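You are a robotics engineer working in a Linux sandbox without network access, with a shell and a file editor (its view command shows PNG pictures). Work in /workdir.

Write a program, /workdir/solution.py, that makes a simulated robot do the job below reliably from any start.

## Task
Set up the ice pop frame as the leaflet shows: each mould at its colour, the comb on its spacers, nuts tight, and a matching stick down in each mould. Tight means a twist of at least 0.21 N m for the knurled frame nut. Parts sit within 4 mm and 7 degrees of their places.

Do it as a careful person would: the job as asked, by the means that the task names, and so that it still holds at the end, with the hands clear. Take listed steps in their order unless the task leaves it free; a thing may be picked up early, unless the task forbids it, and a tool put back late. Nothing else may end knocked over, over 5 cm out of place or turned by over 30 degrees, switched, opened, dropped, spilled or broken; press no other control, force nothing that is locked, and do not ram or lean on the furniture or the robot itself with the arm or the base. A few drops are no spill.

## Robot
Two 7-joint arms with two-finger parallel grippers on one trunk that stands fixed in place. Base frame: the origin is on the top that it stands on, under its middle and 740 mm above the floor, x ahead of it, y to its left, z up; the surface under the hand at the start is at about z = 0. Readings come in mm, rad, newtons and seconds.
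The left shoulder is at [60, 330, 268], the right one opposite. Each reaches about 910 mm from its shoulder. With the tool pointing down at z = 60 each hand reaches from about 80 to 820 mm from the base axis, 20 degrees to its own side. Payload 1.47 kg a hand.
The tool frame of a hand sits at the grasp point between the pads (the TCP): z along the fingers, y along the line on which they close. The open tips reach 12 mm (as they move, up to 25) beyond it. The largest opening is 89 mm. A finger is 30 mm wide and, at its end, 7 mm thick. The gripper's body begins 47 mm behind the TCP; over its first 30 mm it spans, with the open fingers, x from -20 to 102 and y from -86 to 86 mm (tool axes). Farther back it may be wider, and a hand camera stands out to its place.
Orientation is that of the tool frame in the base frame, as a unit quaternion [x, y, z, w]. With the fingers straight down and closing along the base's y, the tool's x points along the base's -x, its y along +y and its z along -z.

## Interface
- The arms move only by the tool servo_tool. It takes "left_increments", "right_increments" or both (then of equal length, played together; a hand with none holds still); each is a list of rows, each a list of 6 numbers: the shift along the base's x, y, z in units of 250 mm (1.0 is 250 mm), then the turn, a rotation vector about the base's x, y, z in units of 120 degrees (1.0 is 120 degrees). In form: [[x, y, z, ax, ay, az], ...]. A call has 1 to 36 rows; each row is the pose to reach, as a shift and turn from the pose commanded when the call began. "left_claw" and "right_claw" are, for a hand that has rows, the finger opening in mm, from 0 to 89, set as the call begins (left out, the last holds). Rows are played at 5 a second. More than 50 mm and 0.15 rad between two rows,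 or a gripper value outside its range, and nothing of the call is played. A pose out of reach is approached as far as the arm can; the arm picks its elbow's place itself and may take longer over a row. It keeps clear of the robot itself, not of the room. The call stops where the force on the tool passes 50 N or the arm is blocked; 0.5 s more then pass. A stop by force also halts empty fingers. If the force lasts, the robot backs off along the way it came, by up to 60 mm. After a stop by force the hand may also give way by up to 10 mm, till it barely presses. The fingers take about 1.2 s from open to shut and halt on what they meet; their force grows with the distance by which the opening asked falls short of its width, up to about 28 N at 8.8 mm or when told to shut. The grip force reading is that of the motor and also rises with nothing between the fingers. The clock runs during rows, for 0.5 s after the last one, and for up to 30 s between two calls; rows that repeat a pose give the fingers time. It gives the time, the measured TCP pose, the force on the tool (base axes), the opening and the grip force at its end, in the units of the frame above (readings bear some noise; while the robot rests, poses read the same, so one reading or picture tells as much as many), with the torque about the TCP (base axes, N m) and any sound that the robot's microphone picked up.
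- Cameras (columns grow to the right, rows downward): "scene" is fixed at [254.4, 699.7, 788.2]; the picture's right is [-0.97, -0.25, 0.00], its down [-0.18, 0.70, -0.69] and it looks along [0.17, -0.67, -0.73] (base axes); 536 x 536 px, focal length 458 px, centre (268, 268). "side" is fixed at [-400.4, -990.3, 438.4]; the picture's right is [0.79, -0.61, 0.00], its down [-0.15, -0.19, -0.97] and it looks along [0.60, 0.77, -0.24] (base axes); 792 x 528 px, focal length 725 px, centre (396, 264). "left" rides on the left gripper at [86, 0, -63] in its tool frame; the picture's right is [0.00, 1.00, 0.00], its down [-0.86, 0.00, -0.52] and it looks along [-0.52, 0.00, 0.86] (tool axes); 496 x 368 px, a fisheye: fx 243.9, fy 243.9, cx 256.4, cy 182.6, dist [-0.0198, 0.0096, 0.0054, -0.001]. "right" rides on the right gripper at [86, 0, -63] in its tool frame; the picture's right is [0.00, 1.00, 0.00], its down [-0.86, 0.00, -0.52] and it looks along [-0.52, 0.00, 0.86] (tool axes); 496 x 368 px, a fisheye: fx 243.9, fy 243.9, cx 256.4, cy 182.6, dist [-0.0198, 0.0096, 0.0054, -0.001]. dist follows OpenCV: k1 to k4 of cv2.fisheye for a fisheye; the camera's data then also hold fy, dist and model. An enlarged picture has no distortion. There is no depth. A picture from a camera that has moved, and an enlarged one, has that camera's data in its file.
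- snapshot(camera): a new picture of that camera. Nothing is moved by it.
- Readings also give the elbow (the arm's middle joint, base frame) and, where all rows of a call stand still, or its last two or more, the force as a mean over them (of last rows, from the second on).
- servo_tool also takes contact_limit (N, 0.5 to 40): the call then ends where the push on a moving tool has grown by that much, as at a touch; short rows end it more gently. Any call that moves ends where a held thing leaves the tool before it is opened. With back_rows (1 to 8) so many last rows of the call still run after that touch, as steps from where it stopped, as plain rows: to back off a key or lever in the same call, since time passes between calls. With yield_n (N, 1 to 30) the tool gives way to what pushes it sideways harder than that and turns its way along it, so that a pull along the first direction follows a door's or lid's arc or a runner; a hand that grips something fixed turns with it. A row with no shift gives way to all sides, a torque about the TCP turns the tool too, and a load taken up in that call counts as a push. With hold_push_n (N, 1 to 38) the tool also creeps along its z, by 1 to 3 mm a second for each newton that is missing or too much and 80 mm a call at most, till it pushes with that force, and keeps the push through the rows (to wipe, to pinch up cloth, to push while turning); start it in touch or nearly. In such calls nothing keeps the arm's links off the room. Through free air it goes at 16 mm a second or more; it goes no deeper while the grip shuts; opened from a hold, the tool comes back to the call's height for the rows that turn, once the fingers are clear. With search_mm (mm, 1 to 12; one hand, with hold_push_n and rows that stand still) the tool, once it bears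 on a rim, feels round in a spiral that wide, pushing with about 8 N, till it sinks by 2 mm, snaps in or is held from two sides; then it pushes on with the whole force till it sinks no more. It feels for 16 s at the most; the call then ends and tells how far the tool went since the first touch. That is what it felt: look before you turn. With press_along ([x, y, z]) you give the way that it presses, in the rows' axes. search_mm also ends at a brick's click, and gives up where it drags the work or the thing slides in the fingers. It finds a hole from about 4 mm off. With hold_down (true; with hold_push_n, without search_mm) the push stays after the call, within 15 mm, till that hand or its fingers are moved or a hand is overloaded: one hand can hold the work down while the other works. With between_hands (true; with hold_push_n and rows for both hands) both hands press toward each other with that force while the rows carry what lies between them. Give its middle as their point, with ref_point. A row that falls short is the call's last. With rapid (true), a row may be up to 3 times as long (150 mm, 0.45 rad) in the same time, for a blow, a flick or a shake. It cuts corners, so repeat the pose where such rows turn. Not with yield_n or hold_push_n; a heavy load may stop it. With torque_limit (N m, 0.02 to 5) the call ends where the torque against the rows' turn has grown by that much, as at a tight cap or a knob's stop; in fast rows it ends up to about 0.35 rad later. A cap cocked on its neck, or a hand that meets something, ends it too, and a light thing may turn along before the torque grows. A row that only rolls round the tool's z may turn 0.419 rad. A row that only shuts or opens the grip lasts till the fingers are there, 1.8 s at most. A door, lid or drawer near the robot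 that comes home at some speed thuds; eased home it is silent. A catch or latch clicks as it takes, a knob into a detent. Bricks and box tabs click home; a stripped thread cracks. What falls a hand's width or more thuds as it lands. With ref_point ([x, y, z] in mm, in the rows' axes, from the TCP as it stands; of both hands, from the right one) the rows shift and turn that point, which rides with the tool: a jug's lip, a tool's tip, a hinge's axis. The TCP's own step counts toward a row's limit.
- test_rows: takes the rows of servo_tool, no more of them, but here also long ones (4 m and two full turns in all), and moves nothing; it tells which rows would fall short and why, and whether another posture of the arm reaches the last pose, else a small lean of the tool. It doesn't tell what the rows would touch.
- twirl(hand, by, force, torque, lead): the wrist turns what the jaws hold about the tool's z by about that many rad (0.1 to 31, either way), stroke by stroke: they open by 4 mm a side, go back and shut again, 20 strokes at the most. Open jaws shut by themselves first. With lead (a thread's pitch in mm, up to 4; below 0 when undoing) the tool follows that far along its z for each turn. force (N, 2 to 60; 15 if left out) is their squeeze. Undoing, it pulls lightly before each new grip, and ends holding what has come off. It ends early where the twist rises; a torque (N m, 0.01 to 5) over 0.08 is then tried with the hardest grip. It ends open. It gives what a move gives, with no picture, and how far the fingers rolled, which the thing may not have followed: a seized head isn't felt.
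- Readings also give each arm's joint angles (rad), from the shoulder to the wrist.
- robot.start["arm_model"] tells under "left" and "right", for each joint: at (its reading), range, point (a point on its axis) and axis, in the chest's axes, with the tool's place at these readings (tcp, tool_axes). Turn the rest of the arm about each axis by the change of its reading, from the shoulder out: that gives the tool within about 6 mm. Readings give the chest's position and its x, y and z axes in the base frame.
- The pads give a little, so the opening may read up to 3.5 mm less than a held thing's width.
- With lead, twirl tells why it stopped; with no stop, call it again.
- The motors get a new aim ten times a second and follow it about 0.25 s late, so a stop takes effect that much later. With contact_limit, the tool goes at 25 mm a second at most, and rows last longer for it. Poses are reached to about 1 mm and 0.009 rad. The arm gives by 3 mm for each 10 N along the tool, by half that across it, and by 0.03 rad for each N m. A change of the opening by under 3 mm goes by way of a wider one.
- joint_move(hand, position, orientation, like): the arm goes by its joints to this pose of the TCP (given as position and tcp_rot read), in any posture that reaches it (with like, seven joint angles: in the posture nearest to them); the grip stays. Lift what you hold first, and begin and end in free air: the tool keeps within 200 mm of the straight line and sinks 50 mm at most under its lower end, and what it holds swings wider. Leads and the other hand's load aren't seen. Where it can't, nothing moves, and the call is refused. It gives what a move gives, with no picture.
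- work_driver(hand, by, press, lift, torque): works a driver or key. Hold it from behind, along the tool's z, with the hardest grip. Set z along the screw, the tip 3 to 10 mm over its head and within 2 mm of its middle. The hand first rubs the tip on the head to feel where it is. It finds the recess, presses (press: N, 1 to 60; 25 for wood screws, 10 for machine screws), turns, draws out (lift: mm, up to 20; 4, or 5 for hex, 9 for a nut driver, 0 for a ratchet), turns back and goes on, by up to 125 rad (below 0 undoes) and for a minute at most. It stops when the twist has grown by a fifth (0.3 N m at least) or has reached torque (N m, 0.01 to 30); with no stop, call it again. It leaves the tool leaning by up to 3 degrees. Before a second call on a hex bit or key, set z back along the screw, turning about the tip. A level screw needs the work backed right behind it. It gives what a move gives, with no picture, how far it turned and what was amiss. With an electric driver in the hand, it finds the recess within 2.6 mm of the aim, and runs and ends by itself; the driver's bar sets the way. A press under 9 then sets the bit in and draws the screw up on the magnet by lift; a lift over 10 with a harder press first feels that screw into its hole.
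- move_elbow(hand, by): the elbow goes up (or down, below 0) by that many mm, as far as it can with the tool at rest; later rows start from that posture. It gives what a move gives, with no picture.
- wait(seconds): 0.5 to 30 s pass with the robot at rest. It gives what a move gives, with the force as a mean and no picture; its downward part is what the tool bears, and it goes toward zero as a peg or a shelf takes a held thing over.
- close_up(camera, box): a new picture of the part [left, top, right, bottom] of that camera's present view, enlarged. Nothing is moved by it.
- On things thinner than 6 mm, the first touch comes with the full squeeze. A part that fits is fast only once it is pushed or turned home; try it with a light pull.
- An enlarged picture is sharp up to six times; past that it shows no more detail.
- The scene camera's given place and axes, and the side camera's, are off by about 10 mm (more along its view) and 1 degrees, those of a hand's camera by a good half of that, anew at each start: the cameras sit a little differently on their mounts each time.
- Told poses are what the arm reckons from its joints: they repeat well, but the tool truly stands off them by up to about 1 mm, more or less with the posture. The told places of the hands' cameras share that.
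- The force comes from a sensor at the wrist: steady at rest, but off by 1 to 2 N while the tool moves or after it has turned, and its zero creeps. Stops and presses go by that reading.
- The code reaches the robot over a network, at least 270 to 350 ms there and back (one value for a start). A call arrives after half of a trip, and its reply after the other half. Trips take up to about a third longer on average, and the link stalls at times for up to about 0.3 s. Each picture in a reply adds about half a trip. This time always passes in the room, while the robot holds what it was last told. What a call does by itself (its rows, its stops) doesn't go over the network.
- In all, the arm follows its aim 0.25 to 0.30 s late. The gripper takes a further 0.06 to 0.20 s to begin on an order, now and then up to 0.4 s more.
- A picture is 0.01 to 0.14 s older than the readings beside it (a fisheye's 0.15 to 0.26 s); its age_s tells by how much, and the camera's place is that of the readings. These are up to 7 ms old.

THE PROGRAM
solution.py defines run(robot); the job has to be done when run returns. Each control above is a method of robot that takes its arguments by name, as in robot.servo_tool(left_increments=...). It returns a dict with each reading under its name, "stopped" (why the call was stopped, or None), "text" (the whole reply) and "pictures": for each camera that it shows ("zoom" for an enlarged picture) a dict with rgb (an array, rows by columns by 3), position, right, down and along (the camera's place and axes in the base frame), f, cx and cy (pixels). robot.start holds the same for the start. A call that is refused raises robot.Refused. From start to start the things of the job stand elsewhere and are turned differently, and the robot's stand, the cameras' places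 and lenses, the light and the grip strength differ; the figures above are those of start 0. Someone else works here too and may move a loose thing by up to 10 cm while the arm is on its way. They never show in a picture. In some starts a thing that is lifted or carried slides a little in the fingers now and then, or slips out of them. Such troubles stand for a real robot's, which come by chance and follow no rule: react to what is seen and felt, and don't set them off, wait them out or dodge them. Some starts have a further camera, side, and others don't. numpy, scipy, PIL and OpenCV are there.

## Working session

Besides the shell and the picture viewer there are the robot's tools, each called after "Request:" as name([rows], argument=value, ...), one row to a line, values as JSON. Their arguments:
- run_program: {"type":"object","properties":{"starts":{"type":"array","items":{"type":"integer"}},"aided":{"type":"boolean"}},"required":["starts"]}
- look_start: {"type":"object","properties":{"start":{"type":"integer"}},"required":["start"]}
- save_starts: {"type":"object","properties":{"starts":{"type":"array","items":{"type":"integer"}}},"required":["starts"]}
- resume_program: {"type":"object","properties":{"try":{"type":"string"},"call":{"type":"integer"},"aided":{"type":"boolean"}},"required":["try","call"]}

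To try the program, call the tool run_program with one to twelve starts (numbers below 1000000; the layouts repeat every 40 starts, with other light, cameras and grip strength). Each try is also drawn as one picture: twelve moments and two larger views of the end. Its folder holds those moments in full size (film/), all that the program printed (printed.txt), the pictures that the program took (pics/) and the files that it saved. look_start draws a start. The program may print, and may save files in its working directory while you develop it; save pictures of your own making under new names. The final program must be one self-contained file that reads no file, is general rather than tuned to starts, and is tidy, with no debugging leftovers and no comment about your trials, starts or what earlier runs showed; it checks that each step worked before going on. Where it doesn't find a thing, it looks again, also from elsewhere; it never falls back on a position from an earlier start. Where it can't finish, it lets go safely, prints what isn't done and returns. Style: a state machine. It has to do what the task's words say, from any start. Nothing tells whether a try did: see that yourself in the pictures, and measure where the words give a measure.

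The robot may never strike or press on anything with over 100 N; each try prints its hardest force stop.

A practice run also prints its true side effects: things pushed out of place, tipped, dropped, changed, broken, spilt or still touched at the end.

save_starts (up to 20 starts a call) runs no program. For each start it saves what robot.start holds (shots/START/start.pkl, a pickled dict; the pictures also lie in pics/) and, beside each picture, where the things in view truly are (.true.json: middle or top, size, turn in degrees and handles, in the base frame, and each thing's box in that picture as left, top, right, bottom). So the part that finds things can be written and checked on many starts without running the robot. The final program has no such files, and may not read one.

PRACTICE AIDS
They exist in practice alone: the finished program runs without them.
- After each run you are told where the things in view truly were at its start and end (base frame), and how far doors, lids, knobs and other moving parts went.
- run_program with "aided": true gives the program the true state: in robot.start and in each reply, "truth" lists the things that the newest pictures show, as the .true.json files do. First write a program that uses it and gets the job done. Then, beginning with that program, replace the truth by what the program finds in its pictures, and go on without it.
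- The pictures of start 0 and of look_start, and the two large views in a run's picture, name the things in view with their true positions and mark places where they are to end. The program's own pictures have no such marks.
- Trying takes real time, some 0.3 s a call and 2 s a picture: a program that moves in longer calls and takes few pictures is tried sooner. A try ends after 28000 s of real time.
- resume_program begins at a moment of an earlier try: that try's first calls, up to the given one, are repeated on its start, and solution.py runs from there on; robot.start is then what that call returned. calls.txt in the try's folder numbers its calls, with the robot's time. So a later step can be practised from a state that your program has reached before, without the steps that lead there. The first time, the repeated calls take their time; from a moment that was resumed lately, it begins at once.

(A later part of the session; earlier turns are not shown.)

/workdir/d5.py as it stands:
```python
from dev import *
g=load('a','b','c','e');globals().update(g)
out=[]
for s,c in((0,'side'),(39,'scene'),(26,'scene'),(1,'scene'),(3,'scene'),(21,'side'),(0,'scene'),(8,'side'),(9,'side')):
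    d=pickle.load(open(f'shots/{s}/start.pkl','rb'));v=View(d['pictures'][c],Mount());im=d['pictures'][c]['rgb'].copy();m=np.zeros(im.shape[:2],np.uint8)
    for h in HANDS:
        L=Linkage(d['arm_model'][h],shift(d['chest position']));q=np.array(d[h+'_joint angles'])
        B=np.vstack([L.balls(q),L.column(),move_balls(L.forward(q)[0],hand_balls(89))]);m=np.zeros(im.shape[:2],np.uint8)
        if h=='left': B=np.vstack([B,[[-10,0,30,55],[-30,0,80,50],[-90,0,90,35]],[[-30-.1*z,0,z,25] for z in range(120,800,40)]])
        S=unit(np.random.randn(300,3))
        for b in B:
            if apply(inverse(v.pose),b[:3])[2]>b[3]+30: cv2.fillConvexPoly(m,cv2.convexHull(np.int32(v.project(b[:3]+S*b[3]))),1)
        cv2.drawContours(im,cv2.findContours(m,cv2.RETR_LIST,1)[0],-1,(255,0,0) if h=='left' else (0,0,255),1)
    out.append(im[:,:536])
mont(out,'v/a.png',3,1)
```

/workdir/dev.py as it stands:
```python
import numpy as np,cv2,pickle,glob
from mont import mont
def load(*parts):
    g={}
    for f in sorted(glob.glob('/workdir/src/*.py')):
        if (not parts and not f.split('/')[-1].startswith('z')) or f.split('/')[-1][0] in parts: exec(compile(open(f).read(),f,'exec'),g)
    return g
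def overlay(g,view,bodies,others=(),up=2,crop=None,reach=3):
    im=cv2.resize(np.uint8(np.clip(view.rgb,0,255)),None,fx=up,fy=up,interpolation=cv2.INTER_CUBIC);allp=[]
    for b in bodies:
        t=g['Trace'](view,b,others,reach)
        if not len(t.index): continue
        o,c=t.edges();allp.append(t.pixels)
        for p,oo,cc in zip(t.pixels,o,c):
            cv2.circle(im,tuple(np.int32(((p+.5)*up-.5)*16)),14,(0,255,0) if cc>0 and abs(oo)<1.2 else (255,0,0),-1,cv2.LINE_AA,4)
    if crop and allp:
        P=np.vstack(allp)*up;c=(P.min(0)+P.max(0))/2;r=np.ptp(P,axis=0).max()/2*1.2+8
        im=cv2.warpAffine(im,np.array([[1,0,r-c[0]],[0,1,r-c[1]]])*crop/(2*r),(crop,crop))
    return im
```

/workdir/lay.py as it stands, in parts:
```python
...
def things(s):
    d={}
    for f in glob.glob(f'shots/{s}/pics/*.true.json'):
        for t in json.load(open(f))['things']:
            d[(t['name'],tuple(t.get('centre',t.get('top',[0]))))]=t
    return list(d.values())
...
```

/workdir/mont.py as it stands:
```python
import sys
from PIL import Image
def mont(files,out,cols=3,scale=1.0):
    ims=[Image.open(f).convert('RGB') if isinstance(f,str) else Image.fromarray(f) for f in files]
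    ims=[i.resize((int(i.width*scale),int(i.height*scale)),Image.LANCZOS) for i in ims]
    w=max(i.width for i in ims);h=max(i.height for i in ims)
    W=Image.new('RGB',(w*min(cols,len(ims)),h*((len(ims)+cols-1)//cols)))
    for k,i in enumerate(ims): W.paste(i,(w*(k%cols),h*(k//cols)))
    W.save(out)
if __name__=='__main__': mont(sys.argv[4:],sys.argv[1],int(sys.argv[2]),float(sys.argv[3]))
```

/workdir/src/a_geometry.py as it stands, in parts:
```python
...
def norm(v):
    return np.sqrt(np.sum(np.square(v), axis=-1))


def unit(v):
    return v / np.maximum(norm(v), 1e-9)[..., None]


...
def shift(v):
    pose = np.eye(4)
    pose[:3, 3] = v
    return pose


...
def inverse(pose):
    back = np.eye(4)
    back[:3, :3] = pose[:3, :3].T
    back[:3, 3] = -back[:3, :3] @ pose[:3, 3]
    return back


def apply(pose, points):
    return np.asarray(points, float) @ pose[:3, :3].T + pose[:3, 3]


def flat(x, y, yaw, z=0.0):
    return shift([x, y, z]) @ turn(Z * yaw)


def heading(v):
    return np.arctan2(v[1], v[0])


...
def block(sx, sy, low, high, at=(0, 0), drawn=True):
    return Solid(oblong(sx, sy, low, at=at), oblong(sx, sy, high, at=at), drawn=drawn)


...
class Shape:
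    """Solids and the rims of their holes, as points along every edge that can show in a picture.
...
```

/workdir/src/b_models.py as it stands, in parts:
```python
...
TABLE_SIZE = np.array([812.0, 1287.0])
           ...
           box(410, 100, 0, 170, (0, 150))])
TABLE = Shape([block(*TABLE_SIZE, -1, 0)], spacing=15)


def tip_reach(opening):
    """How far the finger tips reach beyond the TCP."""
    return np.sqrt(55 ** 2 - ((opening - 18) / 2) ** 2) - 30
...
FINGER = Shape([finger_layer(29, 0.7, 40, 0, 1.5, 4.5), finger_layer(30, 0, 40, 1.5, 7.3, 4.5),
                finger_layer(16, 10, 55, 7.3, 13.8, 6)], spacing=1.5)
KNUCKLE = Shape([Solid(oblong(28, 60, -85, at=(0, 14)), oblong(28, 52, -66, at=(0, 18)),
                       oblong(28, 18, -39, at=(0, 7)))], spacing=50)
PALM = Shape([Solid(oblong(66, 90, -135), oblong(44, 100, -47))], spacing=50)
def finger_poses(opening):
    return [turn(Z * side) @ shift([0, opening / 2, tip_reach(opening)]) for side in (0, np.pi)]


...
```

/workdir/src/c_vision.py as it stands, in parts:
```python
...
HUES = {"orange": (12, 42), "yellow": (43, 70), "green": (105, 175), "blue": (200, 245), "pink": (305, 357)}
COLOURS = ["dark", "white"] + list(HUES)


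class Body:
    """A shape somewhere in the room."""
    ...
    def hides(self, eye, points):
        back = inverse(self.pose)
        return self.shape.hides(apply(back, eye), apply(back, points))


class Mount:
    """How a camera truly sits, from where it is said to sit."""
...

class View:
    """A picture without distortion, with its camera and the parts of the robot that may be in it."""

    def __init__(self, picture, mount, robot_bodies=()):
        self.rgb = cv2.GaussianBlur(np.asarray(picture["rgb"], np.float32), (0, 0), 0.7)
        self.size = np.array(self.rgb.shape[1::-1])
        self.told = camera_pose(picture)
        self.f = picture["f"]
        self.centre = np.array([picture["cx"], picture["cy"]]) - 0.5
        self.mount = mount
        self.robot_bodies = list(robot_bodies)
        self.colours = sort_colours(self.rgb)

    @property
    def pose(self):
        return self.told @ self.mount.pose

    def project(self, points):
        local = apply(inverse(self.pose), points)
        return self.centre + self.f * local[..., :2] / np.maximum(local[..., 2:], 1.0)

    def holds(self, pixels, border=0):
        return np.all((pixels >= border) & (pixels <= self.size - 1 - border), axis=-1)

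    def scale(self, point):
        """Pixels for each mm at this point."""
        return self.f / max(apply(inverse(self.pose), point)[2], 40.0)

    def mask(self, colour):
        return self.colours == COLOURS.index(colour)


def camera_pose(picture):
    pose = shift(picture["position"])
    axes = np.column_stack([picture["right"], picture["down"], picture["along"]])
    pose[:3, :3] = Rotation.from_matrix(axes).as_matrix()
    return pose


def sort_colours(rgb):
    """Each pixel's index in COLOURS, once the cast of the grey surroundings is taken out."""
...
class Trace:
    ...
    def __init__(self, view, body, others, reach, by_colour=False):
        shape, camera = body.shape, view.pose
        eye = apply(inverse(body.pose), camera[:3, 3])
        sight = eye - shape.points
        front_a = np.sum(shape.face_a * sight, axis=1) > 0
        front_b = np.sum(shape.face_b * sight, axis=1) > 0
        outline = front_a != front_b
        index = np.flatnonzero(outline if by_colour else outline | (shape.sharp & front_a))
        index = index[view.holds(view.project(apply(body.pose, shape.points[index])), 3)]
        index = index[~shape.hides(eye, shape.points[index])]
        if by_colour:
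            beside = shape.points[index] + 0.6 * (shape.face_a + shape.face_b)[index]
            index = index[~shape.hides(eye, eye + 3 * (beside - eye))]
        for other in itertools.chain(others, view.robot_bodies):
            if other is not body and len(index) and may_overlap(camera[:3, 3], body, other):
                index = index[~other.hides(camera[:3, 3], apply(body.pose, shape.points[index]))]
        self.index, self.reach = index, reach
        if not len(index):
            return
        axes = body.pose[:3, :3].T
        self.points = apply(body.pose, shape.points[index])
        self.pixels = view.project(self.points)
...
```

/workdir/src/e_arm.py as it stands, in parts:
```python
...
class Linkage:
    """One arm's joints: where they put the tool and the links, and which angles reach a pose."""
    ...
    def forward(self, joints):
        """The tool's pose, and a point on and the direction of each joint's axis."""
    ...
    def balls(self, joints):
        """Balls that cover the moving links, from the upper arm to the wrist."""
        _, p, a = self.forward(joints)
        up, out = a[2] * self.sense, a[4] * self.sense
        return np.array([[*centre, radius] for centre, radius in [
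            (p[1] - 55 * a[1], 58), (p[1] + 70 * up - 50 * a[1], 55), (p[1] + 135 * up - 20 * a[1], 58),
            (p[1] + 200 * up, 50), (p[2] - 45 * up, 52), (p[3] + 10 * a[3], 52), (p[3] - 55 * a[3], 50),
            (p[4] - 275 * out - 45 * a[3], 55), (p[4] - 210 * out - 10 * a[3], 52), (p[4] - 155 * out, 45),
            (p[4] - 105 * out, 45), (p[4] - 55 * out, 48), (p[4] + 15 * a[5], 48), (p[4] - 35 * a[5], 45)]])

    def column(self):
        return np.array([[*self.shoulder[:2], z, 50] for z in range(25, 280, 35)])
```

View /workdir/v/a.png

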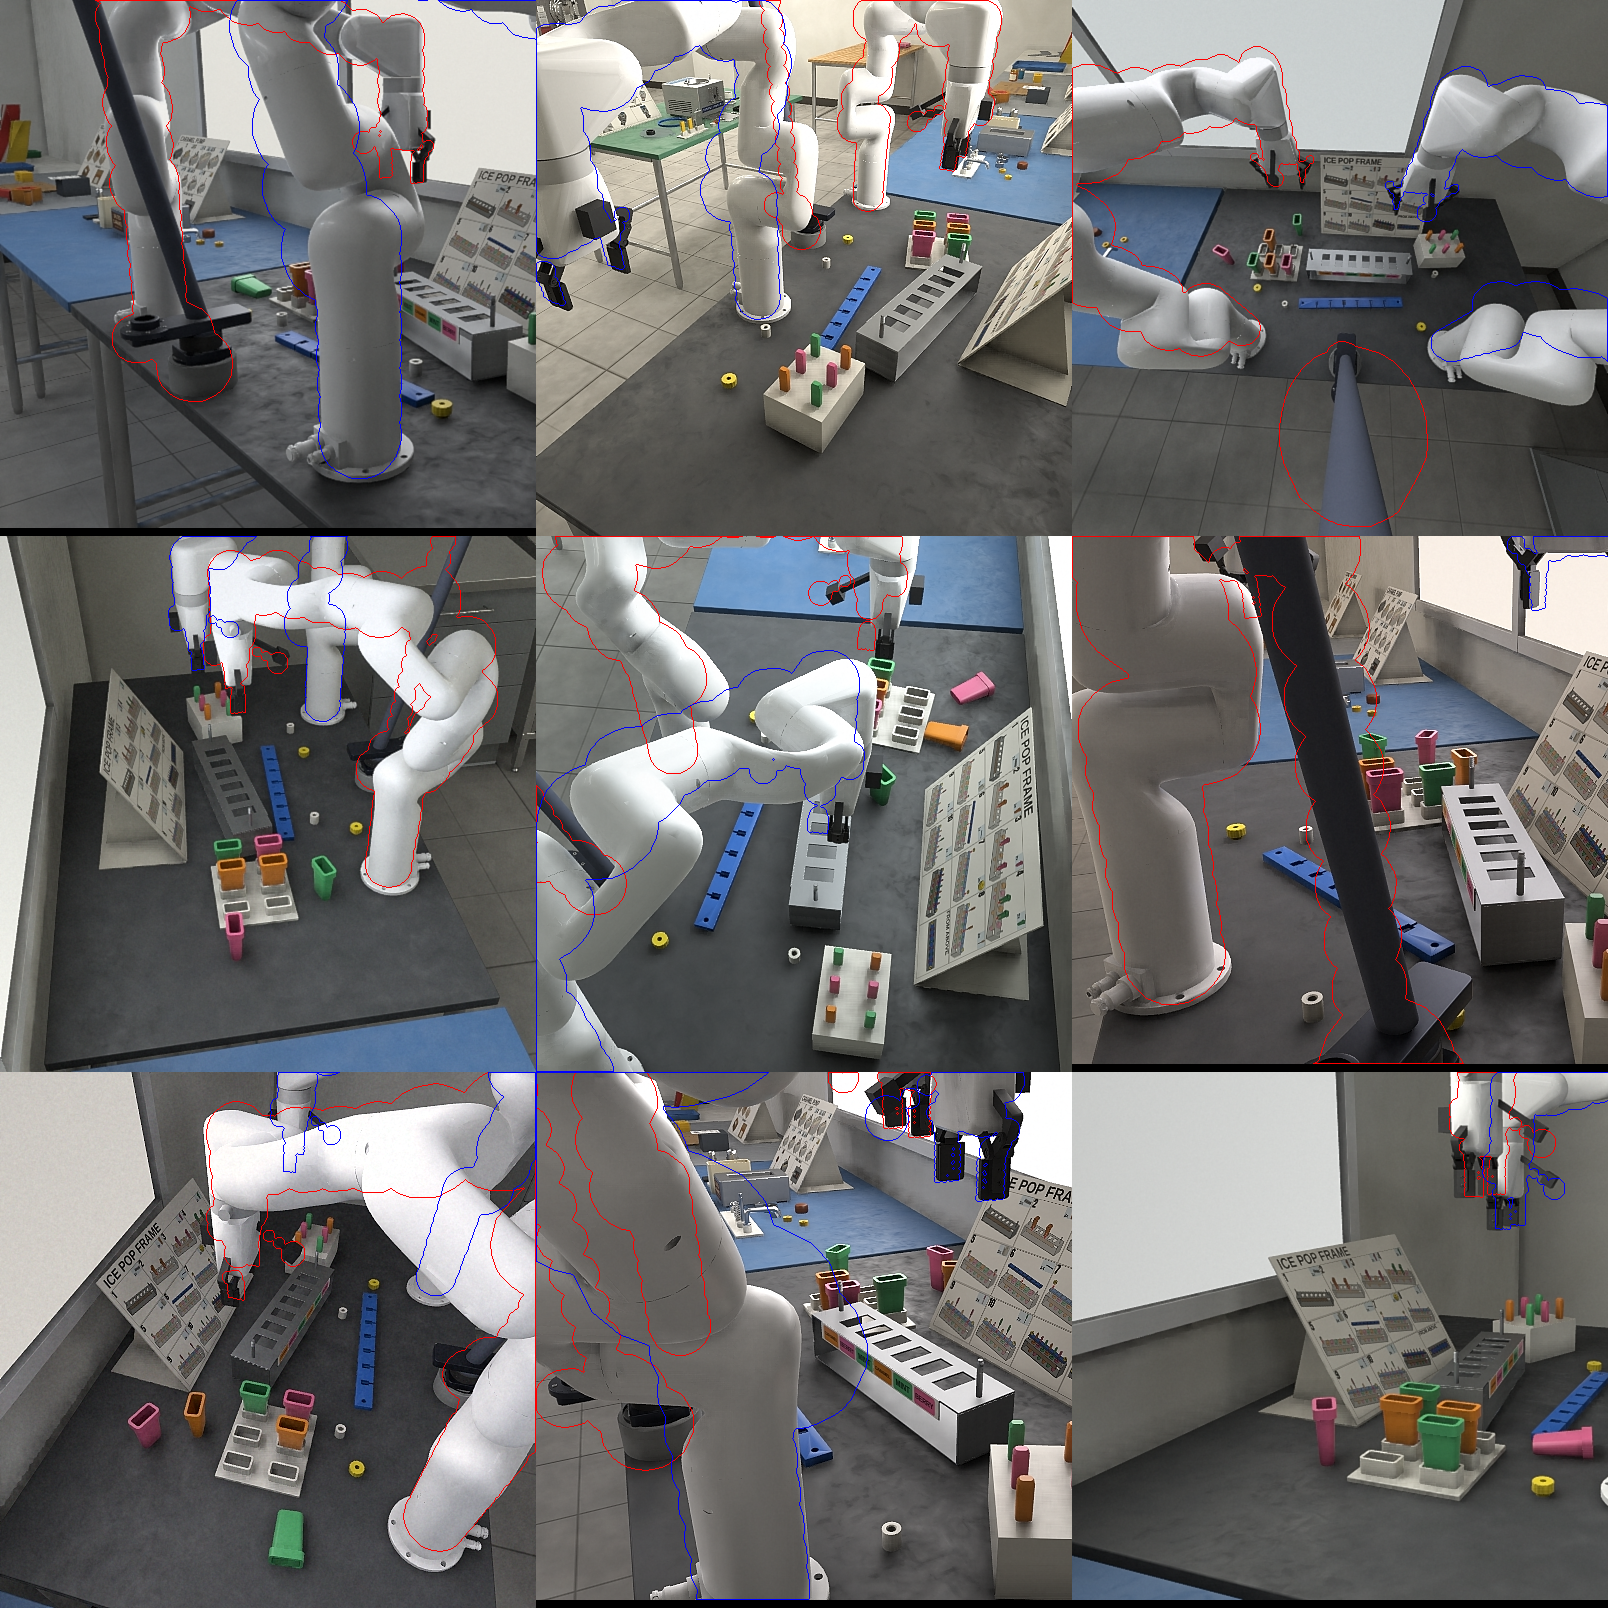

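```bash
cd /workdir && cat > d6.py <<'E'
from dev import *
g=load('a','b','c','e');globals().update(g)
# fraction of views where a probe point beside a link is on a bright unsaturated pixel, counted only where the table would be behind it
R={h:{} for h in HANDS}
offs=np.arange(-140,141,20)
for s in range(40):
    d=pickle.load(open(f'shots/{s}/start.pkl','rb'))
    for c in('scene','side'):
        v=View(d['pictures'][c],Mount());W=v.mask('white')
        for h in HANDS:
            L=Linkage(d['arm_model'][h],shift(d['chest position']));q=np.array(d[h+'_joint angles']);_,p,a=L.forward(q);up,out=a[2]*L.sense,a[4]*L.sense
            for n,c0,ax in(('shoulder',p[1],a[1]),('up80',p[1]+80*up,a[1]),('up160',p[1]+160*up,a[1]),('elbow',p[3],a[3]),('elb_fw',p[3],np.cross(a[3],up)),('fore280',p[4]-280*out,a[3]),('fore200',p[4]-200*out,a[3]),('fore100',p[4]-100*out,a[5]),('fore50',p[4]-50*out,a[5]),('wrist',p[4],a[5])):
                P=c0+offs[:,None]*ax;px=v.project(P);ok=v.holds(px);e=v.pose[:3,3];r=P-e;T=e+r*(-e[2]/r[:,2:]);ok&=(r[:,2]<0)&(T[:,0]>-400)&(T[:,0]<760)&(abs(T[:,1])<900)
                w=np.full(len(P),np.nan);i=np.int32(px[ok]);w[ok]=W[i[:,1],i[:,0]];R[h].setdefault(n,[]).append(w)
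print(' '*15,' '.join('%4d'%o for o in offs))
for h in HANDS:
    for n,w in R[h].items(): print('%-5s %-9s'%(h,n),' '.join('%4.1f'%x for x in np.nanmean(w,0)),np.isfinite(w).sum(0)[7])
for s in (1,3,26,39):
    d=pickle.load(open(f'shots/{s}/start.pkl','rb'));print(s,d['left_joint angles'],d['right_joint angles'])
E
python3 d6.py 2>/dev/null
```

```text
                -140 -120 -100  -80  -60  -40  -20    0   20   40   60   80  100  120  140
left  shoulder   0.4  0.6  0.8  0.8  0.8  0.9  0.9  0.9  1.0  1.0  0.8  0.5  0.4  0.3  0.3 46
left  up80       0.3  0.6  0.7  0.8  0.8  0.9  0.9  1.0  0.9  0.7  0.6  0.5  0.5  0.4  0.3 30
left  up160      0.3  0.7  0.7  0.8  0.5  0.4  0.5  0.6  0.6  0.7  0.5  0.6  0.6  0.7  0.6 10
left  elbow      0.4  0.4  0.4  0.0  0.5  1.0  1.0  1.0  1.0  1.0  1.0  1.0  1.0  0.8  0.4 2
left  elb_fw     0.0  0.0  0.0  0.0  0.0  0.0  1.0  1.0  1.0  0.8  0.2  1.0  1.0  0.8  1.0 2
left  fore280    0.5  0.8  0.4  0.2  0.2  1.0  1.0  1.0  1.0  1.0  1.0  1.0  0.7  1.0  0.8 3
left  fore200    0.2  0.0  0.0  0.0  0.2  0.5  0.8  1.0  1.0  1.0  0.3  0.4  0.3  0.2  0.4 6
left  fore100    0.5  0.8  0.3  0.4  0.3  0.3  0.3  0.3  0.3  0.8  1.0  1.0  0.6  0.6  0.4 6
left  fore50     0.3  0.2  0.4  0.1  0.3  0.5  0.6  0.5  0.5  0.5  0.6  1.0  0.7  0.5  0.3 6
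left  wrist      0.3  0.2  0.1  0.2  0.1  0.8  1.0  1.0  1.0  1.0  1.0  1.0  0.7  0.7  0.7 6
right shoulder   0.3  0.4  0.3  0.3  0.4  0.6  0.6  0.6  0.7  0.7  0.7  0.7  0.7  0.5  0.3 37
right up80       0.2  0.2  0.3  0.2  0.4  0.5  0.6  0.6  0.6  0.6  0.6  0.6  0.8  0.6  0.3 21
right up160      0.3  0.3  0.3  0.3  0.3  0.7  0.6  0.5  0.7  0.5  0.4  0.3  0.5  0.4  0.3 13
right elbow      0.0  0.0  0.3  0.3  0.3  0.7  0.7  0.7  0.7  1.0  1.0  0.8  0.8  0.8  0.7 3
right elb_fw     0.5  0.5  0.5  0.5  0.3  0.7  0.7  0.7  0.7  0.5  0.2  0.5  0.5  0.8  1.0 3
right fore280    0.0  0.0  0.0  0.0  0.0  0.3  0.3  0.3  0.3  0.8  0.2  0.2  0.5  0.0  0.4 3
right fore200    0.7  0.7  0.7  0.3  0.3  0.2  0.7  1.0  1.0  0.8  0.4  0.2  0.2  0.0  0.2 3
right fore100    0.2  0.2  0.3  0.3  0.2  0.2  0.4  0.2  0.1  0.0  0.0  0.1  0.0  0.1  0.2 5
right fore50     0.3  0.1  0.3  0.2  0.7  0.3  0.4  0.4  0.3  0.2  0.4  0.2  0.2  0.2  0.2 8
right wrist      0.2  0.0  0.1  0.5  0.6  0.8  0.9  1.0  1.0  0.9  0.8  0.2  0.1  0.1  0.1 8
1 [1.063, -0.461, -0.391, 2.032, -0.171, 1.541, -2.426] [1.388, -0.569, -0.857, 2.232, -0.433, 1.33, -2.414]
3 [-0.899, -0.384, 0.552, 2.122, 0.204, 1.358, 2.717] [0.768, 0.068, 0.084, 1.796, -0.005, 1.278, -2.288]
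26 [1.225, -0.305, -0.805, 2.016, -0.223, 1.347, -2.644] [1.045, -0.524, -0.403, 2.199, -0.201, 1.433, -2.424]
39 [0.845, 0.105, 0.031, 1.641, -0.003, 1.396, -2.264] [-1.531, -0.265, -0.017, 2.084, -0.003, 1.325, 1.595]
```

```bash
cd /workdir && python3 - <<'E'
s=open('src/e_arm.py').read()
i=s.index('        up, out = a[2]');j=s.index('    def column')
s=s[:i]+'''        _, side, up, elbow, out, wrist, _ = a * self.sense
        return np.array([[*centre, radius] for centre, radius in [
            (p[1] + 70 * side, 55), (p[1] + 70 * up + 70 * side, 52), (p[1] + 135 * up + 45 * side, 58),
            (p[1] + 190 * up, 52), (p[2] - 45 * up, 52), (p[3], 52), (p[3] - 65 * elbow, 52),
            (p[4] - 290 * out - 60 * elbow, 55), (p[4] - 235 * out - 25 * elbow, 55), (p[4] - 180 * out, 48),
            (p[4] - 125 * out - 35 * wrist, 48), (p[4] - 65 * out - 65 * wrist, 42), (p[4] - 60 * wrist, 45),
            (p[4], 48)]])

'''+s[j:]
open('src/e_arm.py','w').write(s)
E
sed -i "s/for s,c in(.*):/for s,c in((39,'scene'),(26,'scene'),(1,'scene'),(3,'scene'),(0,'scene'),(0,'side')):/; s/3,1)/3,.9)/" d5.py && python3 d5.py
```

```text
(no output)
```

View /workdir/v/a.png

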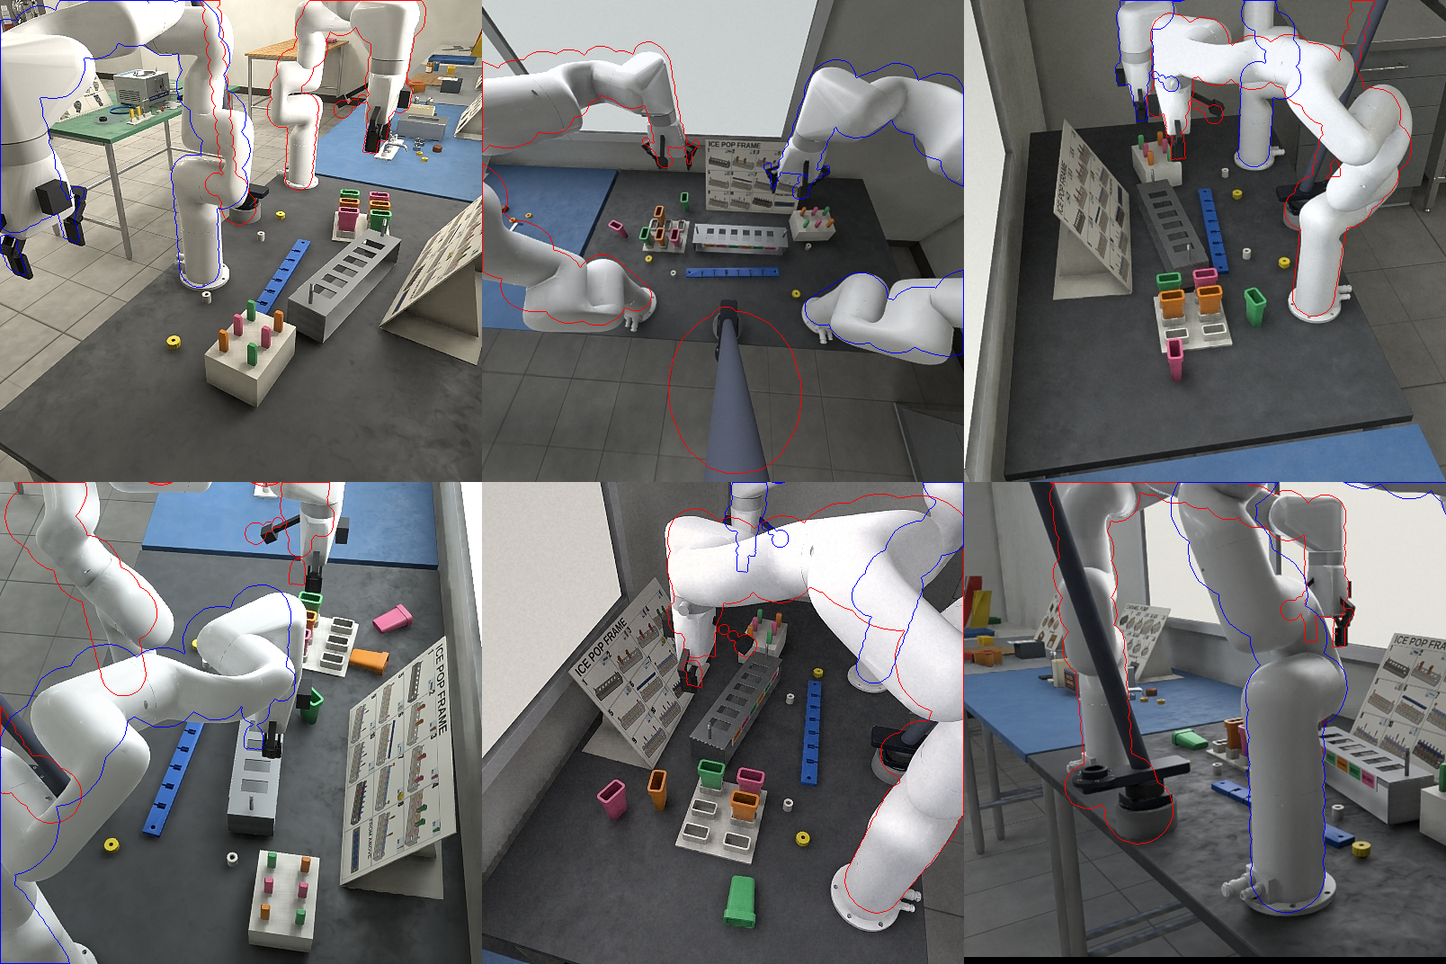

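```bash
cd /workdir && cat d3.py d4.py | head -120; python3 - <<'E'
from lay import *
for s in range(40):
    T={t['name']:t for t in things(s)};f=T['ice pop frame'];c=T['stick comb'];a=np.radians(f['yaw']);d=np.array(c['centre'][:2])-f['centre'][:2]
    y=abs(-np.sin(a)*d[0]+np.cos(a)*d[1])-46
    if y<80: print(s,'centre to side %.0f along %.0f dyaw %.0f'%(y,np.cos(a)*d[0]+np.sin(a)*d[1],(c['yaw']-f['yaw']+90)%180-90))
for s in range(40):
    d=pickle.load(open(f'shots/{s}/start.pkl','rb'));print(s,np.int32(d['left_position']),np.int32(d['right_position']),end=' | ' if s%3<2 else '\n')
E
```

```text
from dims import *
M={h:Mount() for h in HANDS};M['left'].pose=pickle.load(open('exp/mountL0.pkl','rb'))
logs={k:pickle.load(open(f'runs/00{k}_start0/log.pkl','rb')) for k in(5,7,8)}
def V(k,*t):
    out=[]
    for p in logs[k]:
        if p['tag'] in t:
            v=View(p,M[p['hand']]);v.p=p;out.append(v)
    return out
def hit(v,uv,n=Z,d=0):
    r=v.pose[:3,:3]@np.r_[(np.array(uv)-v.centre)/v.f,1];e=v.pose[:3,3];return e+r*(d-n@e)/(n@r)
fp=dict(L=372,W=90,H=80,th=3,pitch=48,sx=27.6,sy=51.6,stud=170,d=8,top=130,ch=1);F=Body(frame(**fp),flat(396.6,-80,-102*DEG));fv=V(5,'frame','stud','slot')
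fitdims(frame,fp,[(F,fv,ON_TABLE)],[M['left']],fixed=('pitch','top'),reaches=(5,4,3,2,2,2));print(show(M['left'].pose),show(F.pose))
cp=dict(L=368,W=36,H=12,pitch=48,sx=12.5,sy=19.5,stud=170,d=9.4);C=Body(comb(**cp),flat(203.3,-82,-86.4*DEG),'blue')
fitdims(comb,cp,[(C,V(5,'comb'),ON_TABLE)],[],fixed=('L','pitch'),reaches=(6,4,3,3,2,2));print(show(C.pose))
C.pose=flat(203.3,-82,-86.4*DEG);sv=V(8,'first','survey');rv=[v for v in sv if v.mount is M['right']]
fit(rv,[Freedom(F,[0]*6),Freedom(C,[0]*6)],mounts=[Freedom(M['right'],(5,5,8,.6,.6,.6),np.eye(4))],reaches=(6,4,3,2,2));print(show(M['right'].pose))
v=sv[3];a=hit(v,(200,212));b=hit(v,(331.6,135));u=unit(b-a);c=hit(v,(52.6,65),u,u@a);print(a,b,c,norm(b-a),norm(c-a))
def leaflet(W,back,H,z0):
    ring=lambda y,z:oblong(W,2,z,at=(0,y))
    return Shape([Solid(ring(0,z0),ring(back,H))],[],8)
lp=dict(W=norm(b-a),back=norm((c-a)[:2]),H=c[2],z0=1.);Lf=Body(leaflet(**lp),flat(*((a+b)/2)[:2],heading(u)));lv=sv[2:]+V(8,'leaflet')+V(5,'frame')
fitdims(leaflet,lp,[(Lf,lv,ON_TABLE)]);print(show(Lf.pose))
def rack(L,W,h,cx,cy,c,top,px,py,ix,iy):
    at=[(i*px,j*py) for i in(-1,0,1) for j in(-.5,.5)]
    return Shape([block(L,W,0,h)]+[Solid(oblong(cx,cy,h,c,a,2),oblong(cx,cy,top,c,a,2)) for a in at],[(oblong(ix,iy,top,4,a,2),Z) for a in at],3)
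rp=dict(L=176,W=156,h=6,cx=31,cy=55,c=7,top=22,px=60,py=86,ix=23,iy=47);Rk=Body(rack(**rp),flat(360,235,-90*DEG));kv=V(8,'rack')
fitdims(rack,rp,[(Rk,kv,ON_TABLE)],fixed=('px','py'));print(show(Rk.pose))
def holder(L,W,H): return Shape([block(L,W,0,H)],[],3)
hp=dict(L=136,W=96,H=75);Hd=Body(holder(**hp),flat(391.5,-377,-96.3*DEG));hv=V(7,'sticks')+V(5,'frame')+sv[:4]
fitdims(holder,hp,[(Hd,hv,(1,1,0,0,0,.3))],reaches=(12,8,6,4,3,2,2));print(show(Hd.pose))
def nut(d,H,z,boss,hole): return Shape([Solid(circle(d,z),circle(d,H)),Solid(circle(boss,0),circle(boss,z))],[(circle(hole,H),Z)],1)
nv=V(8,'nut');yy,xx=np.nonzero(nv[0].mask('yellow'));p=hit(nv[0],(xx.mean(),yy.mean()),Z,12);npar=dict(d=28,H=18,z=6,boss=18,hole=9);N=Body(nut(**npar),flat(p[0],p[1],0),'yellow')
fitdims(nut,npar,[(N,nv,ON_TABLE)],reaches=(20,12,8,6,4,3,3));print(show(N.pose))
for uv in((110,72),(108,300),(440,72)): print('table',hit(sv[1],uv))
for uv in((385,77),(408,365),(20,370)): print('table',hit(sv[0],uv))
pickle.dump({h:M[h].pose for h in HANDS},open('exp/mounts0.pkl','wb'))
im=overlay(g,sv[4],[Lf]);im2=overlay(g,sv[1],[Hd])
mont([overlay(g,sv[3],[Lf]),overlay(g,kv[0],[Rk]),overlay(g,hv[0],[Hd]),overlay(g,nv[1],[N],crop=992),im,im2],'v/a.png',3,.5)
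from dims import *
M={h:Mount() for h in HANDS};M['left'].pose=pickle.load(open('exp/mountL0.pkl','rb'))
logs={k:pickle.load(open(f'runs/00{k}_start0/log.pkl','rb')) for k in(5,7,8)}
def V(k,*t):
    out=[]
    for p in logs[k]:
        if p['tag'] in t:
            v=View(p,M[p['hand']]);v.p=p;out.append(v)
    return out
def hit(v,uv,n=Z,d=0):
    r=v.pose[:3,:3]@np.r_[(np.array(uv)-v.centre)/v.f,1];e=v.pose[:3,3];return e+r*(d-n@e)/(n@r)
for h,p in pickle.load(open('exp/mounts0.pkl','rb')).items(): M[h].pose=p
def tri(*obs):
    A=np.zeros((3,3));b=np.zeros(3)
    for v,uv in obs:
        r=unit(v.pose[:3,:3]@np.r_[(np.array(uv)-v.centre)/v.f,1]);P=np.eye(3)-np.outer(r,r);A+=P;b+=P@v.pose[:3,3]
    return np.linalg.solve(A,b)
def tool(p,h=None):
    h=h or p['hand'];T=shift(p['read'][h+'_position']);T[:3,:3]=Rotation.from_quat(p['read'][h+'_tcp_rot']).as_matrix();return T
sv=V(8,'first','survey');c=tri((sv[3],(51,72)),(sv[4],(360,48)));print(c,'foot',hit(sv[4],(296,137)),hit(sv[4],(297,215)))
def leaflet(W,back,H,z0):
    ring=lambda y,z:oblong(W,2,z,at=(0,y))
    return Shape([Solid(ring(0,z0),ring(back,H))],[],8)
lp=dict(W=408,back=c[0]-553,H=c[2],z0=3.);Lf=Body(leaflet(**lp),flat(541,-62,-93.2*DEG));lv=sv[2:]+V(8,'leaflet')+V(5,'frame')
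fitdims(leaflet,lp,[(Lf,lv,ON_TABLE)]);print(show(Lf.pose))
def rack(L,W,h,cx,cy,c,top,px,py,ix,iy):
    at=[(i*px,j*py) for i in(-1,0,1) for j in(-.5,.5)]
    return Shape([block(L,W,0,h)],[(oblong(ix,iy,top,4,a,2),Z) for a in at]+[(oblong(cx,cy,top,c,a,2),Z) for a in at],3)
rp=dict(L=180,W=160,h=8,cx=31,cy=55,c=7,top=28,px=60,py=86,ix=23,iy=47);Rk=Body(rack(**rp),flat(360,235,-90*DEG));kv=V(8,'rack')
fitdims(rack,rp,[(Rk,kv,ON_TABLE)],fixed=('px','py'),reaches=(4,3,3,2,2));print(show(Rk.pose))
def finger(w,fx,c,tip,t0,t1,px,pt,bx,bt,b1):
    # rings lie in planes of constant tool y; built along z then turned
    so=[];e=-30+np.sqrt(55**2-((w-18)/2)**2)
    for s in(1,-1):
        Rm=turn(X*-np.pi/2) if s>0 else turn(Z*np.pi)@turn(X*-np.pi/2)
        sl=lambda sx,end,cc,a,b:Solid(*[apply(Rm,oblong(sx,40,w/2+z,cc,(0,20-end),3)) for z in(a,b)])
        so+=[sl(fx,e+tip,c,t0,t1),sl(px,e+pt,c,0,t0),sl(bx,e-bt,6,t1,b1)]
    return Shape(so,[],1)
par=dict(fx=30,c=5,tip=0,t0=1,t1=7,px=29,pt=-.7,bx=16,bt=10,b1=14)
out=[]
for v in V(7,'own'):
    w=v.p['read']['left_gripper_width'];mk=lambda **k:finger(w,**k);q=dict(par);T=tool(v.p);B=Body(mk(**q),T)
    fit([v],[Freedom(B,(3,3,3,0,0,0))],reaches=(8,6,4,3,2));fitdims(mk,q,[(B,[v],(3,3,3,0,0,0))],fixed=('fx','tip','px','bx'),reaches=(4,3,2,2));print(w,(inverse(T)@B.pose)[:3,3].round(2));out.append(overlay(g,v,[B]))
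for v in V(7,'nut_own')+V(7,'nut')[1:2]:
    w=v.p['read']['right_gripper_width'];mk=lambda **k:finger(w,**k);q=dict(par);T=tool(v.p);B=Body(mk(**q),T)
    fit([v],[Freedom(B,(3,3,3,0,0,0))],reaches=(25,15,8,6,4,3,2));print('right',w,(inverse(T)@B.pose)[:3,3].round(2));out.append(overlay(g,v,[B]))
print(show(inverse(tool(v.p))@v.told),(inverse(tool(v.p))@v.told).round(4))
for vv,uv in((sv[1],(109,71)),(sv[1],(126,320)),(sv[1],(200,373)),(sv[4],(127,147)),(sv[4],(165,310)),(sv[4],(100,412))): print('table',hit(vv,uv).round())
print('wall',hit(sv[1],(58,137),Z,-740+80).round(),hit(sv[1],(78,293),Z,-740+80).round(),hit(sv[1],(70,145),Z,-740).round(),hit(sv[1],(86,280),Z,-740).round())
print('sill',[hit(sv[4],uv,X,x).round() for x in(800,) for uv in((200,84),(200,55),(200,38))],[hit(sv[3],uv,X,x).round() for x in(800,) for uv in((20,142),)], hit(sv[1],(330,443),X,800).round())
mont(out+[overlay(g,sv[4],[Lf])],'v/a.png',3,.5)
1 centre to side 76 along 18 dyaw -11
5 centre to side 62 along 7 dyaw 9
7 centre to side 63 along 30 dyaw -5
11 centre to side 48 along 5 dyaw -1
12 centre to side 72 along -4 dyaw 0
14 centre to side 72 along 11 dyaw 4
15 centre to side 72 along -7 dyaw 2
16 centre to side 54 along 76 dyaw 5
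19 centre to side 62 along 3 dyaw 7
22 centre to side 79 along -11 dyaw -1
23 centre to side 55 along 57 dyaw 2
29 centre to side 66 along 104 dyaw -5
30 centre to side 77 along 45 dyaw 14
31 centre to side 68 along 35 dyaw 5
33 centre to side 48 along 30 dyaw 0
35 centre to side 74 along 7 dyaw -10
36 centre to side 74 along 33 dyaw 2
37 centre to side 51 along 9 dyaw 2
0 [454  89 274] [ 462 -365  283] | 1 [361 150 371] [ 414 -205  273] | 2 [394 308 342] [388 -47 300]
3 [434 420 310] [389  44 285] | 4 [368 131 309] [ 352 -170  356] | 5 [391 498 294] [386  63 344]
6 [437 236 317] [ 372 -121  327] | 7 [364 143 361] [ 428 -174  297] | 8 [383  82 371] [ 334 -203  352]
9 [363 145 370] [ 429 -172  296] | 10 [424 183 309] [ 344 -186  352] | 11 [334 204 371] [ 372 -120  358]
12 [379  96 295] [ 346 -183  373] | 13 [405 506 272] [462   7 352] | 14 [388  48 327] [ 378 -266  347]
15 [462 -22 338] [ 227 -693  299] | 16 [385  65 282] [ 426 -275  324] | 17 [343 188 364] [ 375 -111  354]
18 [379  98 342] [ 377 -268  294] | 19 [442 137 283] [ 363 -146  351] | 20 [465 352 271] [381 -90 308]
21 [399 449 345] [391  15 377] | 22 [462  -9 314] [ 357 -396  375] | 23 [375 115 358] [ 507 -359  274]
24 [397 236 340] [ 371 -122  354] | 25 [406 487 308] [462 -12 346] | 26 [460 205 309] [ 356 -162  327]
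27 [382  89 366] [ 399 -233  286] | 28 [384  72 333] [ 395 -239  338] | 29 [338 413 354] [462   0 341]
30 [337 199 378] [ 436 -153  286] | 31 [438 147 273] [ 414 -205  309] | 32 [374 114 341] [ 413 -206  282]
33 [387 419 310] [317  41 372] | 34 [448 113 273] [ 361 -150  312] | 35 [372 121 360] [ 377 -267  324]
36 [466 459 286] [387  56 351] | 37 [388  47 277] [ 360 -289  352] | 38 [372 119 354] [ 381 -262  359]
39 [386 -60 323] [  68 -730  309] | 
```

```bash
cd /workdir && python3 - <<'E'
s=open('src/e_arm.py').read()
s=s.replace("(p[1] + 190 * up, 52), (p[2] - 45 * up, 52), (p[3], 52), (p[3] - 65 * elbow, 52),","(p[1] + 190 * up, 52), (p[2] - 50 * up - 45 * elbow, 58), (p[3], 52), (p[3] - 72 * elbow, 55),")
open('src/e_arm.py','w').write(s)

s=open('src/c_vision.py').read()
i=s.index('class View:');j=s.index('def camera_pose')
s=s[:i]+'''class View:
    """A picture without distortion, with its camera, its own hand, and balls for the rest of the robot."""

    def __init__(self, picture, mount, hand=(), balls=np.zeros((0, 4))):
        self.rgb = cv2.GaussianBlur(np.asarray(picture["rgb"], np.float32), (0, 0), 0.7)
        self.size = np.array(self.rgb.shape[1::-1])
        self.told = camera_pose(picture)
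        self.f = picture["f"]
        self.centre = np.array([picture["cx"], picture["cy"]]) - 0.5
        self.mount, self.hand = mount, list(hand)
        local = apply(inverse(self.told), balls[:, :3])
        aside = np.abs(local[:, :2]) - 1.6 * balls[:, 3:]
        self.balls = balls[np.all(aside * self.f < local[:, 2:] * self.size / 2, axis=1) & (local[:, 2] > 0)]
        self.colours = sort_colours(self.rgb)

    @property
    def pose(self):
        return self.told @ self.mount.pose

    @property
    def eye(self):
        return self.pose[:3, 3]

    def project(self, points):
        local = apply(inverse(self.pose), points)
        return self.centre + self.f * local[..., :2] / np.maximum(local[..., 2:], 1.0)

    def at_height(self, pixels, z):
        """The points at height z that these pixels show."""
        rays = np.c_[(pixels - self.centre) / self.f, np.ones(len(pixels))] @ self.pose[:3, :3].T
        return self.eye + rays * (z - self.eye[2]) / np.minimum(rays[:, 2:], -0.01)

    def holds(self, pixels, border=0):
        return np.all((pixels >= border) & (pixels <= self.size - 1 - border), axis=-1)

    def behind_arm(self, points):
        rays, centres = points - self.eye, self.balls[:, :3] - self.eye
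        along = np.clip(unit(rays) @ centres.T, 0, norm(rays)[:, None])
        apart = np.sum(centres ** 2, axis=1) - 2 * along * (unit(rays) @ centres.T) + along ** 2
        return np.any(apart < self.balls[:, 3] ** 2, axis=1)

    def shows(self, points, bodies=()):
        shown = self.holds(self.project(points), 5) & ~self.behind_arm(points)
        for body in itertools.chain(bodies, self.hand):
            shown &= ~body.hides(self.eye, points)
        return shown

    def scale(self, point):
        """Pixels for each mm at this point."""
        return self.f / max(apply(inverse(self.pose), point)[2], 40.0)

    def mask(self, colour):
        return self.colours == COLOURS.index(colour)

    def covered(self, bodies, grow=0, balls=()):
        """The pixels that these bodies and balls cover, grown by so many."""
        clouds = [apply(body.pose, solid.corners) for body in bodies for solid in body.shape.solids]
        covered = np.zeros(self.colours.shape, np.uint8)
        for cloud in clouds + [ball[:3] + ball[3] * BALL_POINTS for ball in balls]:
            if apply(inverse(self.pose), cloud)[:, 2].max() > 20:
                corners = np.int32(np.clip(self.project(cloud), -9000, 9000) * 8)
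                cv2.fillConvexPoly(covered, cv2.convexHull(corners), 1, shift=3)
        return cv2.dilate(covered, np.ones((2 * grow + 1,) * 2, np.uint8)) > 0

    def open_pixels(self, bodies=(), grow=1):
        return ~self.covered(self.hand, 6, self.balls) & ~self.covered(bodies, grow)


'''+s[j:]
s=s.replace('''COLOURS = ["dark", "white"] + list(HUES)
''','''COLOURS = ["dark", "white"] + list(HUES)
BALL_POINTS = 1.08 * unit(np.array([v for v in itertools.product((-1, 0, 1), repeat=3) if any(v)], float))
''')
s=s.replace('''        index = index[~shape.hides(eye, shape.points[index])]
''','''        index = index[~shape.hides(eye, shape.points[index]) | shape.on_rim[index]]
        index = index[~view.behind_arm(apply(body.pose, shape.points[index]))]
''')
s=s.replace('view.robot_bodies','view.hand')
open('src/c_vision.py','w').write(s)

s=open('src/b_models.py').read()
s=s.replace('''TABLE = Shape([block(*TABLE_SIZE, -1, 0)], spacing=15)''','''TABLE = Shape(
    [block(*TABLE_SIZE, -1, 0)], spacing=8,
    boxes=[box(5000, 5000, -500, 0), box(1000, 5000, 0, 3000, (TABLE_SIZE[0] / 2 + 520, 0)),
           box(900, 1000, 0, 180, (0, TABLE_SIZE[1] / 2 + 650)),
           box(5000, 1000, 0, 3000, (0, -TABLE_SIZE[1] / 2 - 750))])''')
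open('src/b_models.py','w').write(s)
E
cat > src/d_search.py <<'E'


# ---------------------------------------------------------------- finding things

class Ground:
    """A grid over a part of the room, on which views are laid as if all that they show were at one height."""

    def __init__(self, pose, size, cell):
        self.counts = [fft.next_fast_len(int(side / cell)) for side in size]
        self.cell = cell
        self.pose = pose @ shift([-cell * self.counts[0] / 2, -cell * self.counts[1] / 2, 0])
        rows, columns = np.indices(self.counts[::-1]) * cell
        self.points = apply(self.pose, np.dstack([columns, rows, 0 * rows]))

    def lay(self, view, image, z):
        relative = inverse(view.pose) @ self.pose @ shift(Z * z)
        lens = np.array([[view.f, 0, view.centre[0]], [0, view.f, view.centre[1]], Z])
        warp = lens @ relative[:3, [0, 1, 3]] * [self.cell, self.cell, 1]
        laid = cv2.warpPerspective(image, warp, self.counts, flags=cv2.INTER_LINEAR | cv2.WARP_INVERSE_MAP)
        laid[(self.points + Z * z - view.eye) @ view.pose[:3, 2] < 30] = 0
        return laid

    def edges(self, views, z, known=()):
        """The edges at height z on which the views agree: their strength, and twice their angle as its phase."""
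        total, count = 0, 1.5
        for view in views:
            shown = self.lay(view, np.uint8(view.open_pixels(known)), z)
            shown = cv2.erode(shown, np.ones((5, 5), np.uint8))
            laid = self.lay(view, np.log(cv2.GaussianBlur(view.rgb, (0, 0), self.cell / 5) + 25), z)
            slope = cv2.Sobel(laid, -1, 1, 0) + 1j * cv2.Sobel(laid, -1, 0, 1)
            doubled = np.square(slope).mean(2)
            total, count = total + shown * doubled / (np.abs(doubled) + 0.15), count + shown
        return ndimage.gaussian_filter(total / count, 0.8)

    def match(self, views, shape, heights, yaws, known=(), count=6):
        """The likeliest poses on the table for a shape, by its level edges at these heights."""
        layers = []
        for z in heights:
            level = (np.abs(shape.points[:, 2] - z) < 0.1) & (np.abs(shape.tangents[:, 2]) < 0.1)
            spectrum = fft.fft2(self.edges(views, z, known).astype(np.complex64))
            layers.append((spectrum, shape.points[level] @ [1, 1j, 0], shape.tangents[level] @ [1, 1j, 0]))
        peaks = []
        for yaw in yaws:
            total = 0
            for spectrum, points, tangents in layers:
                cells = points * np.exp(1j * yaw) / self.cell
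                marks = np.zeros_like(spectrum)
                marks[np.rint(cells.imag).astype(int), np.rint(cells.real).astype(int)] = -tangents ** 2
                total = total + spectrum * np.conj(fft.fft2(marks) * np.complex64(np.exp(2j * yaw)))
            score = fft.ifft2(total).real
            best = np.unravel_index(np.argmax(score), score.shape)
            peaks.append((score[best], flat(*self.points[best][:2], yaw + heading(self.pose[:3, 0]))))
        poses = []
        for _, pose in sorted(peaks, key=lambda peak: -peak[0]):
            if all(norm(apply(pose, shape.corners) - apply(other, shape.corners)).max() > 8 * self.cell
                   for other in poses):
                poses.append(pose)
        return poses[:count]


def find_table(views):
    ground = Ground(flat(350, 0, 0), (2300, 2700), 9.0)
    return Body(TABLE, ground.match(views, TABLE, [0], np.arange(-75, 76) * DEG)[0])
E
cat >> dev.py <<'E'
def show(T): 
    from scipy.spatial.transform import Rotation
    return '(%.1f %.1f %.1f | %.2f %.2f %.2f)'%(*T[:3,3],*Rotation.from_matrix(T[:3,:3]).as_euler('xyz',degrees=True))
def pinhole(P,f=230):
    K=np.array([[P['f'],0,P['cx']-.5],[0,P['f'],P['cy']-.5],[0,0,1]]);N=np.array([[f,0,247.5],[0,f,199.5],[0,0,1.]])
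    return dict(P,rgb=cv2.fisheye.undistortImage(P['rgb'],K,np.array(P['dist'],float),Knew=N,new_size=(496,400)),f=f,cx=248,cy=200)
E
cat > d6.py <<'E'
from dev import *
import time
g=load('a','b','c','d','e');globals().update(g)
def tool(r,h):
    T=shift(r[h+'_position']);T[:3,:3]=Rotation.from_quat(r[h+'_tcp_rot']).as_matrix();return T
def hand(T,w): return [Body(sh,T@p) for sh in(FINGER,KNUCKLE) for p in finger_poses(w)]+[Body(PALM,T)]
for s in range(40):
    d=pickle.load(open(f'shots/{s}/start.pkl','rb'));t=time.time()
    B=[]
    for h in HANDS:
        L=Linkage(d['arm_model'][h],shift(d['chest position']));q=np.array(d[h+'_joint angles']);B+=[L.balls(q),L.column()]
    B=np.vstack(B)
    V=[View(pinhole(d['pictures'][h]),Mount(),hand(tool(d,h),89),B) for h in HANDS]+[View(d['pictures'][c],Mount(),(),B) for c in('scene','side')]
    o=[]
    for vs in(V,V[:3]):
        T=find_table(vs).pose;o.append('%5.0f %5.0f %4.0f'%(*T[:2,3],heading(T[:3,0])/DEG))
    print('%2d'%s,*o,end=' || ' if s%2==0 else '\n')
print(time.time()-t)
E
python3 d6.py
```

```text
 0   350   -99    0  1493  -666   29 ||  1   359    45    0   368    45    0
 2   377    27    0   269  -846   14 ||  3   341   171   -1   395   171   -1
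 4   863  -486    2   701   801   -2 ||  5   314   171  -46   323   171  -46
 6   368    45    0   350    54   -3 ||  7  1349    45   48   845   567    7
 8   368   -27    0   377   -45    1 ||  9   368    27    0   359    18    0
10   674   -45   -3   674   -45   -3 || 11   368    81    0   359    81    0
12   359   -90    0   359   -90   -1 || 13   341   171   -1   746   171    0
14   260   -18    0   260   -45    0 || 15   260   -81   -1   269   -81   -1
16   377 -1287  -20   503  -918  -17 || 17  -388   828   53   863   612    5
18  -118   234   13   674   450   12 || 19   359   -36    1   359   -45    1
20   359    81   -1  1124   333  -12 || 21   692  -738   -3   368   180  -46
22   836  -657   -6   836  -657   -6 || 23   350    -9    1  1034  -297   16
24  1016   360  -13  1079   351  -10 || 25   395   153  -44   404   162  -44
26   332   -27    1   638   -18    0 || 27   791   387    1   800   387    1
28   359   -27    0   350   -27    0 || 29   350   171    0   359   207   -1
30   368    45   -1   368    45   -1 || 31   260    36    0   260    36    0
32   359   -18    0   890   -27   -1 || 33   314   171  -46   341   135  -43
34   359   -27    0   359   -27    0 || 35   368   -36    0   359   -36    0
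36   395   171  -46   404   162  -44 || 37   305   -72   -1   305   -63   -2
38   359   -27    0   728   -27    0 || 39   368  -225    0   368  -225    0
0.4152059555053711
```

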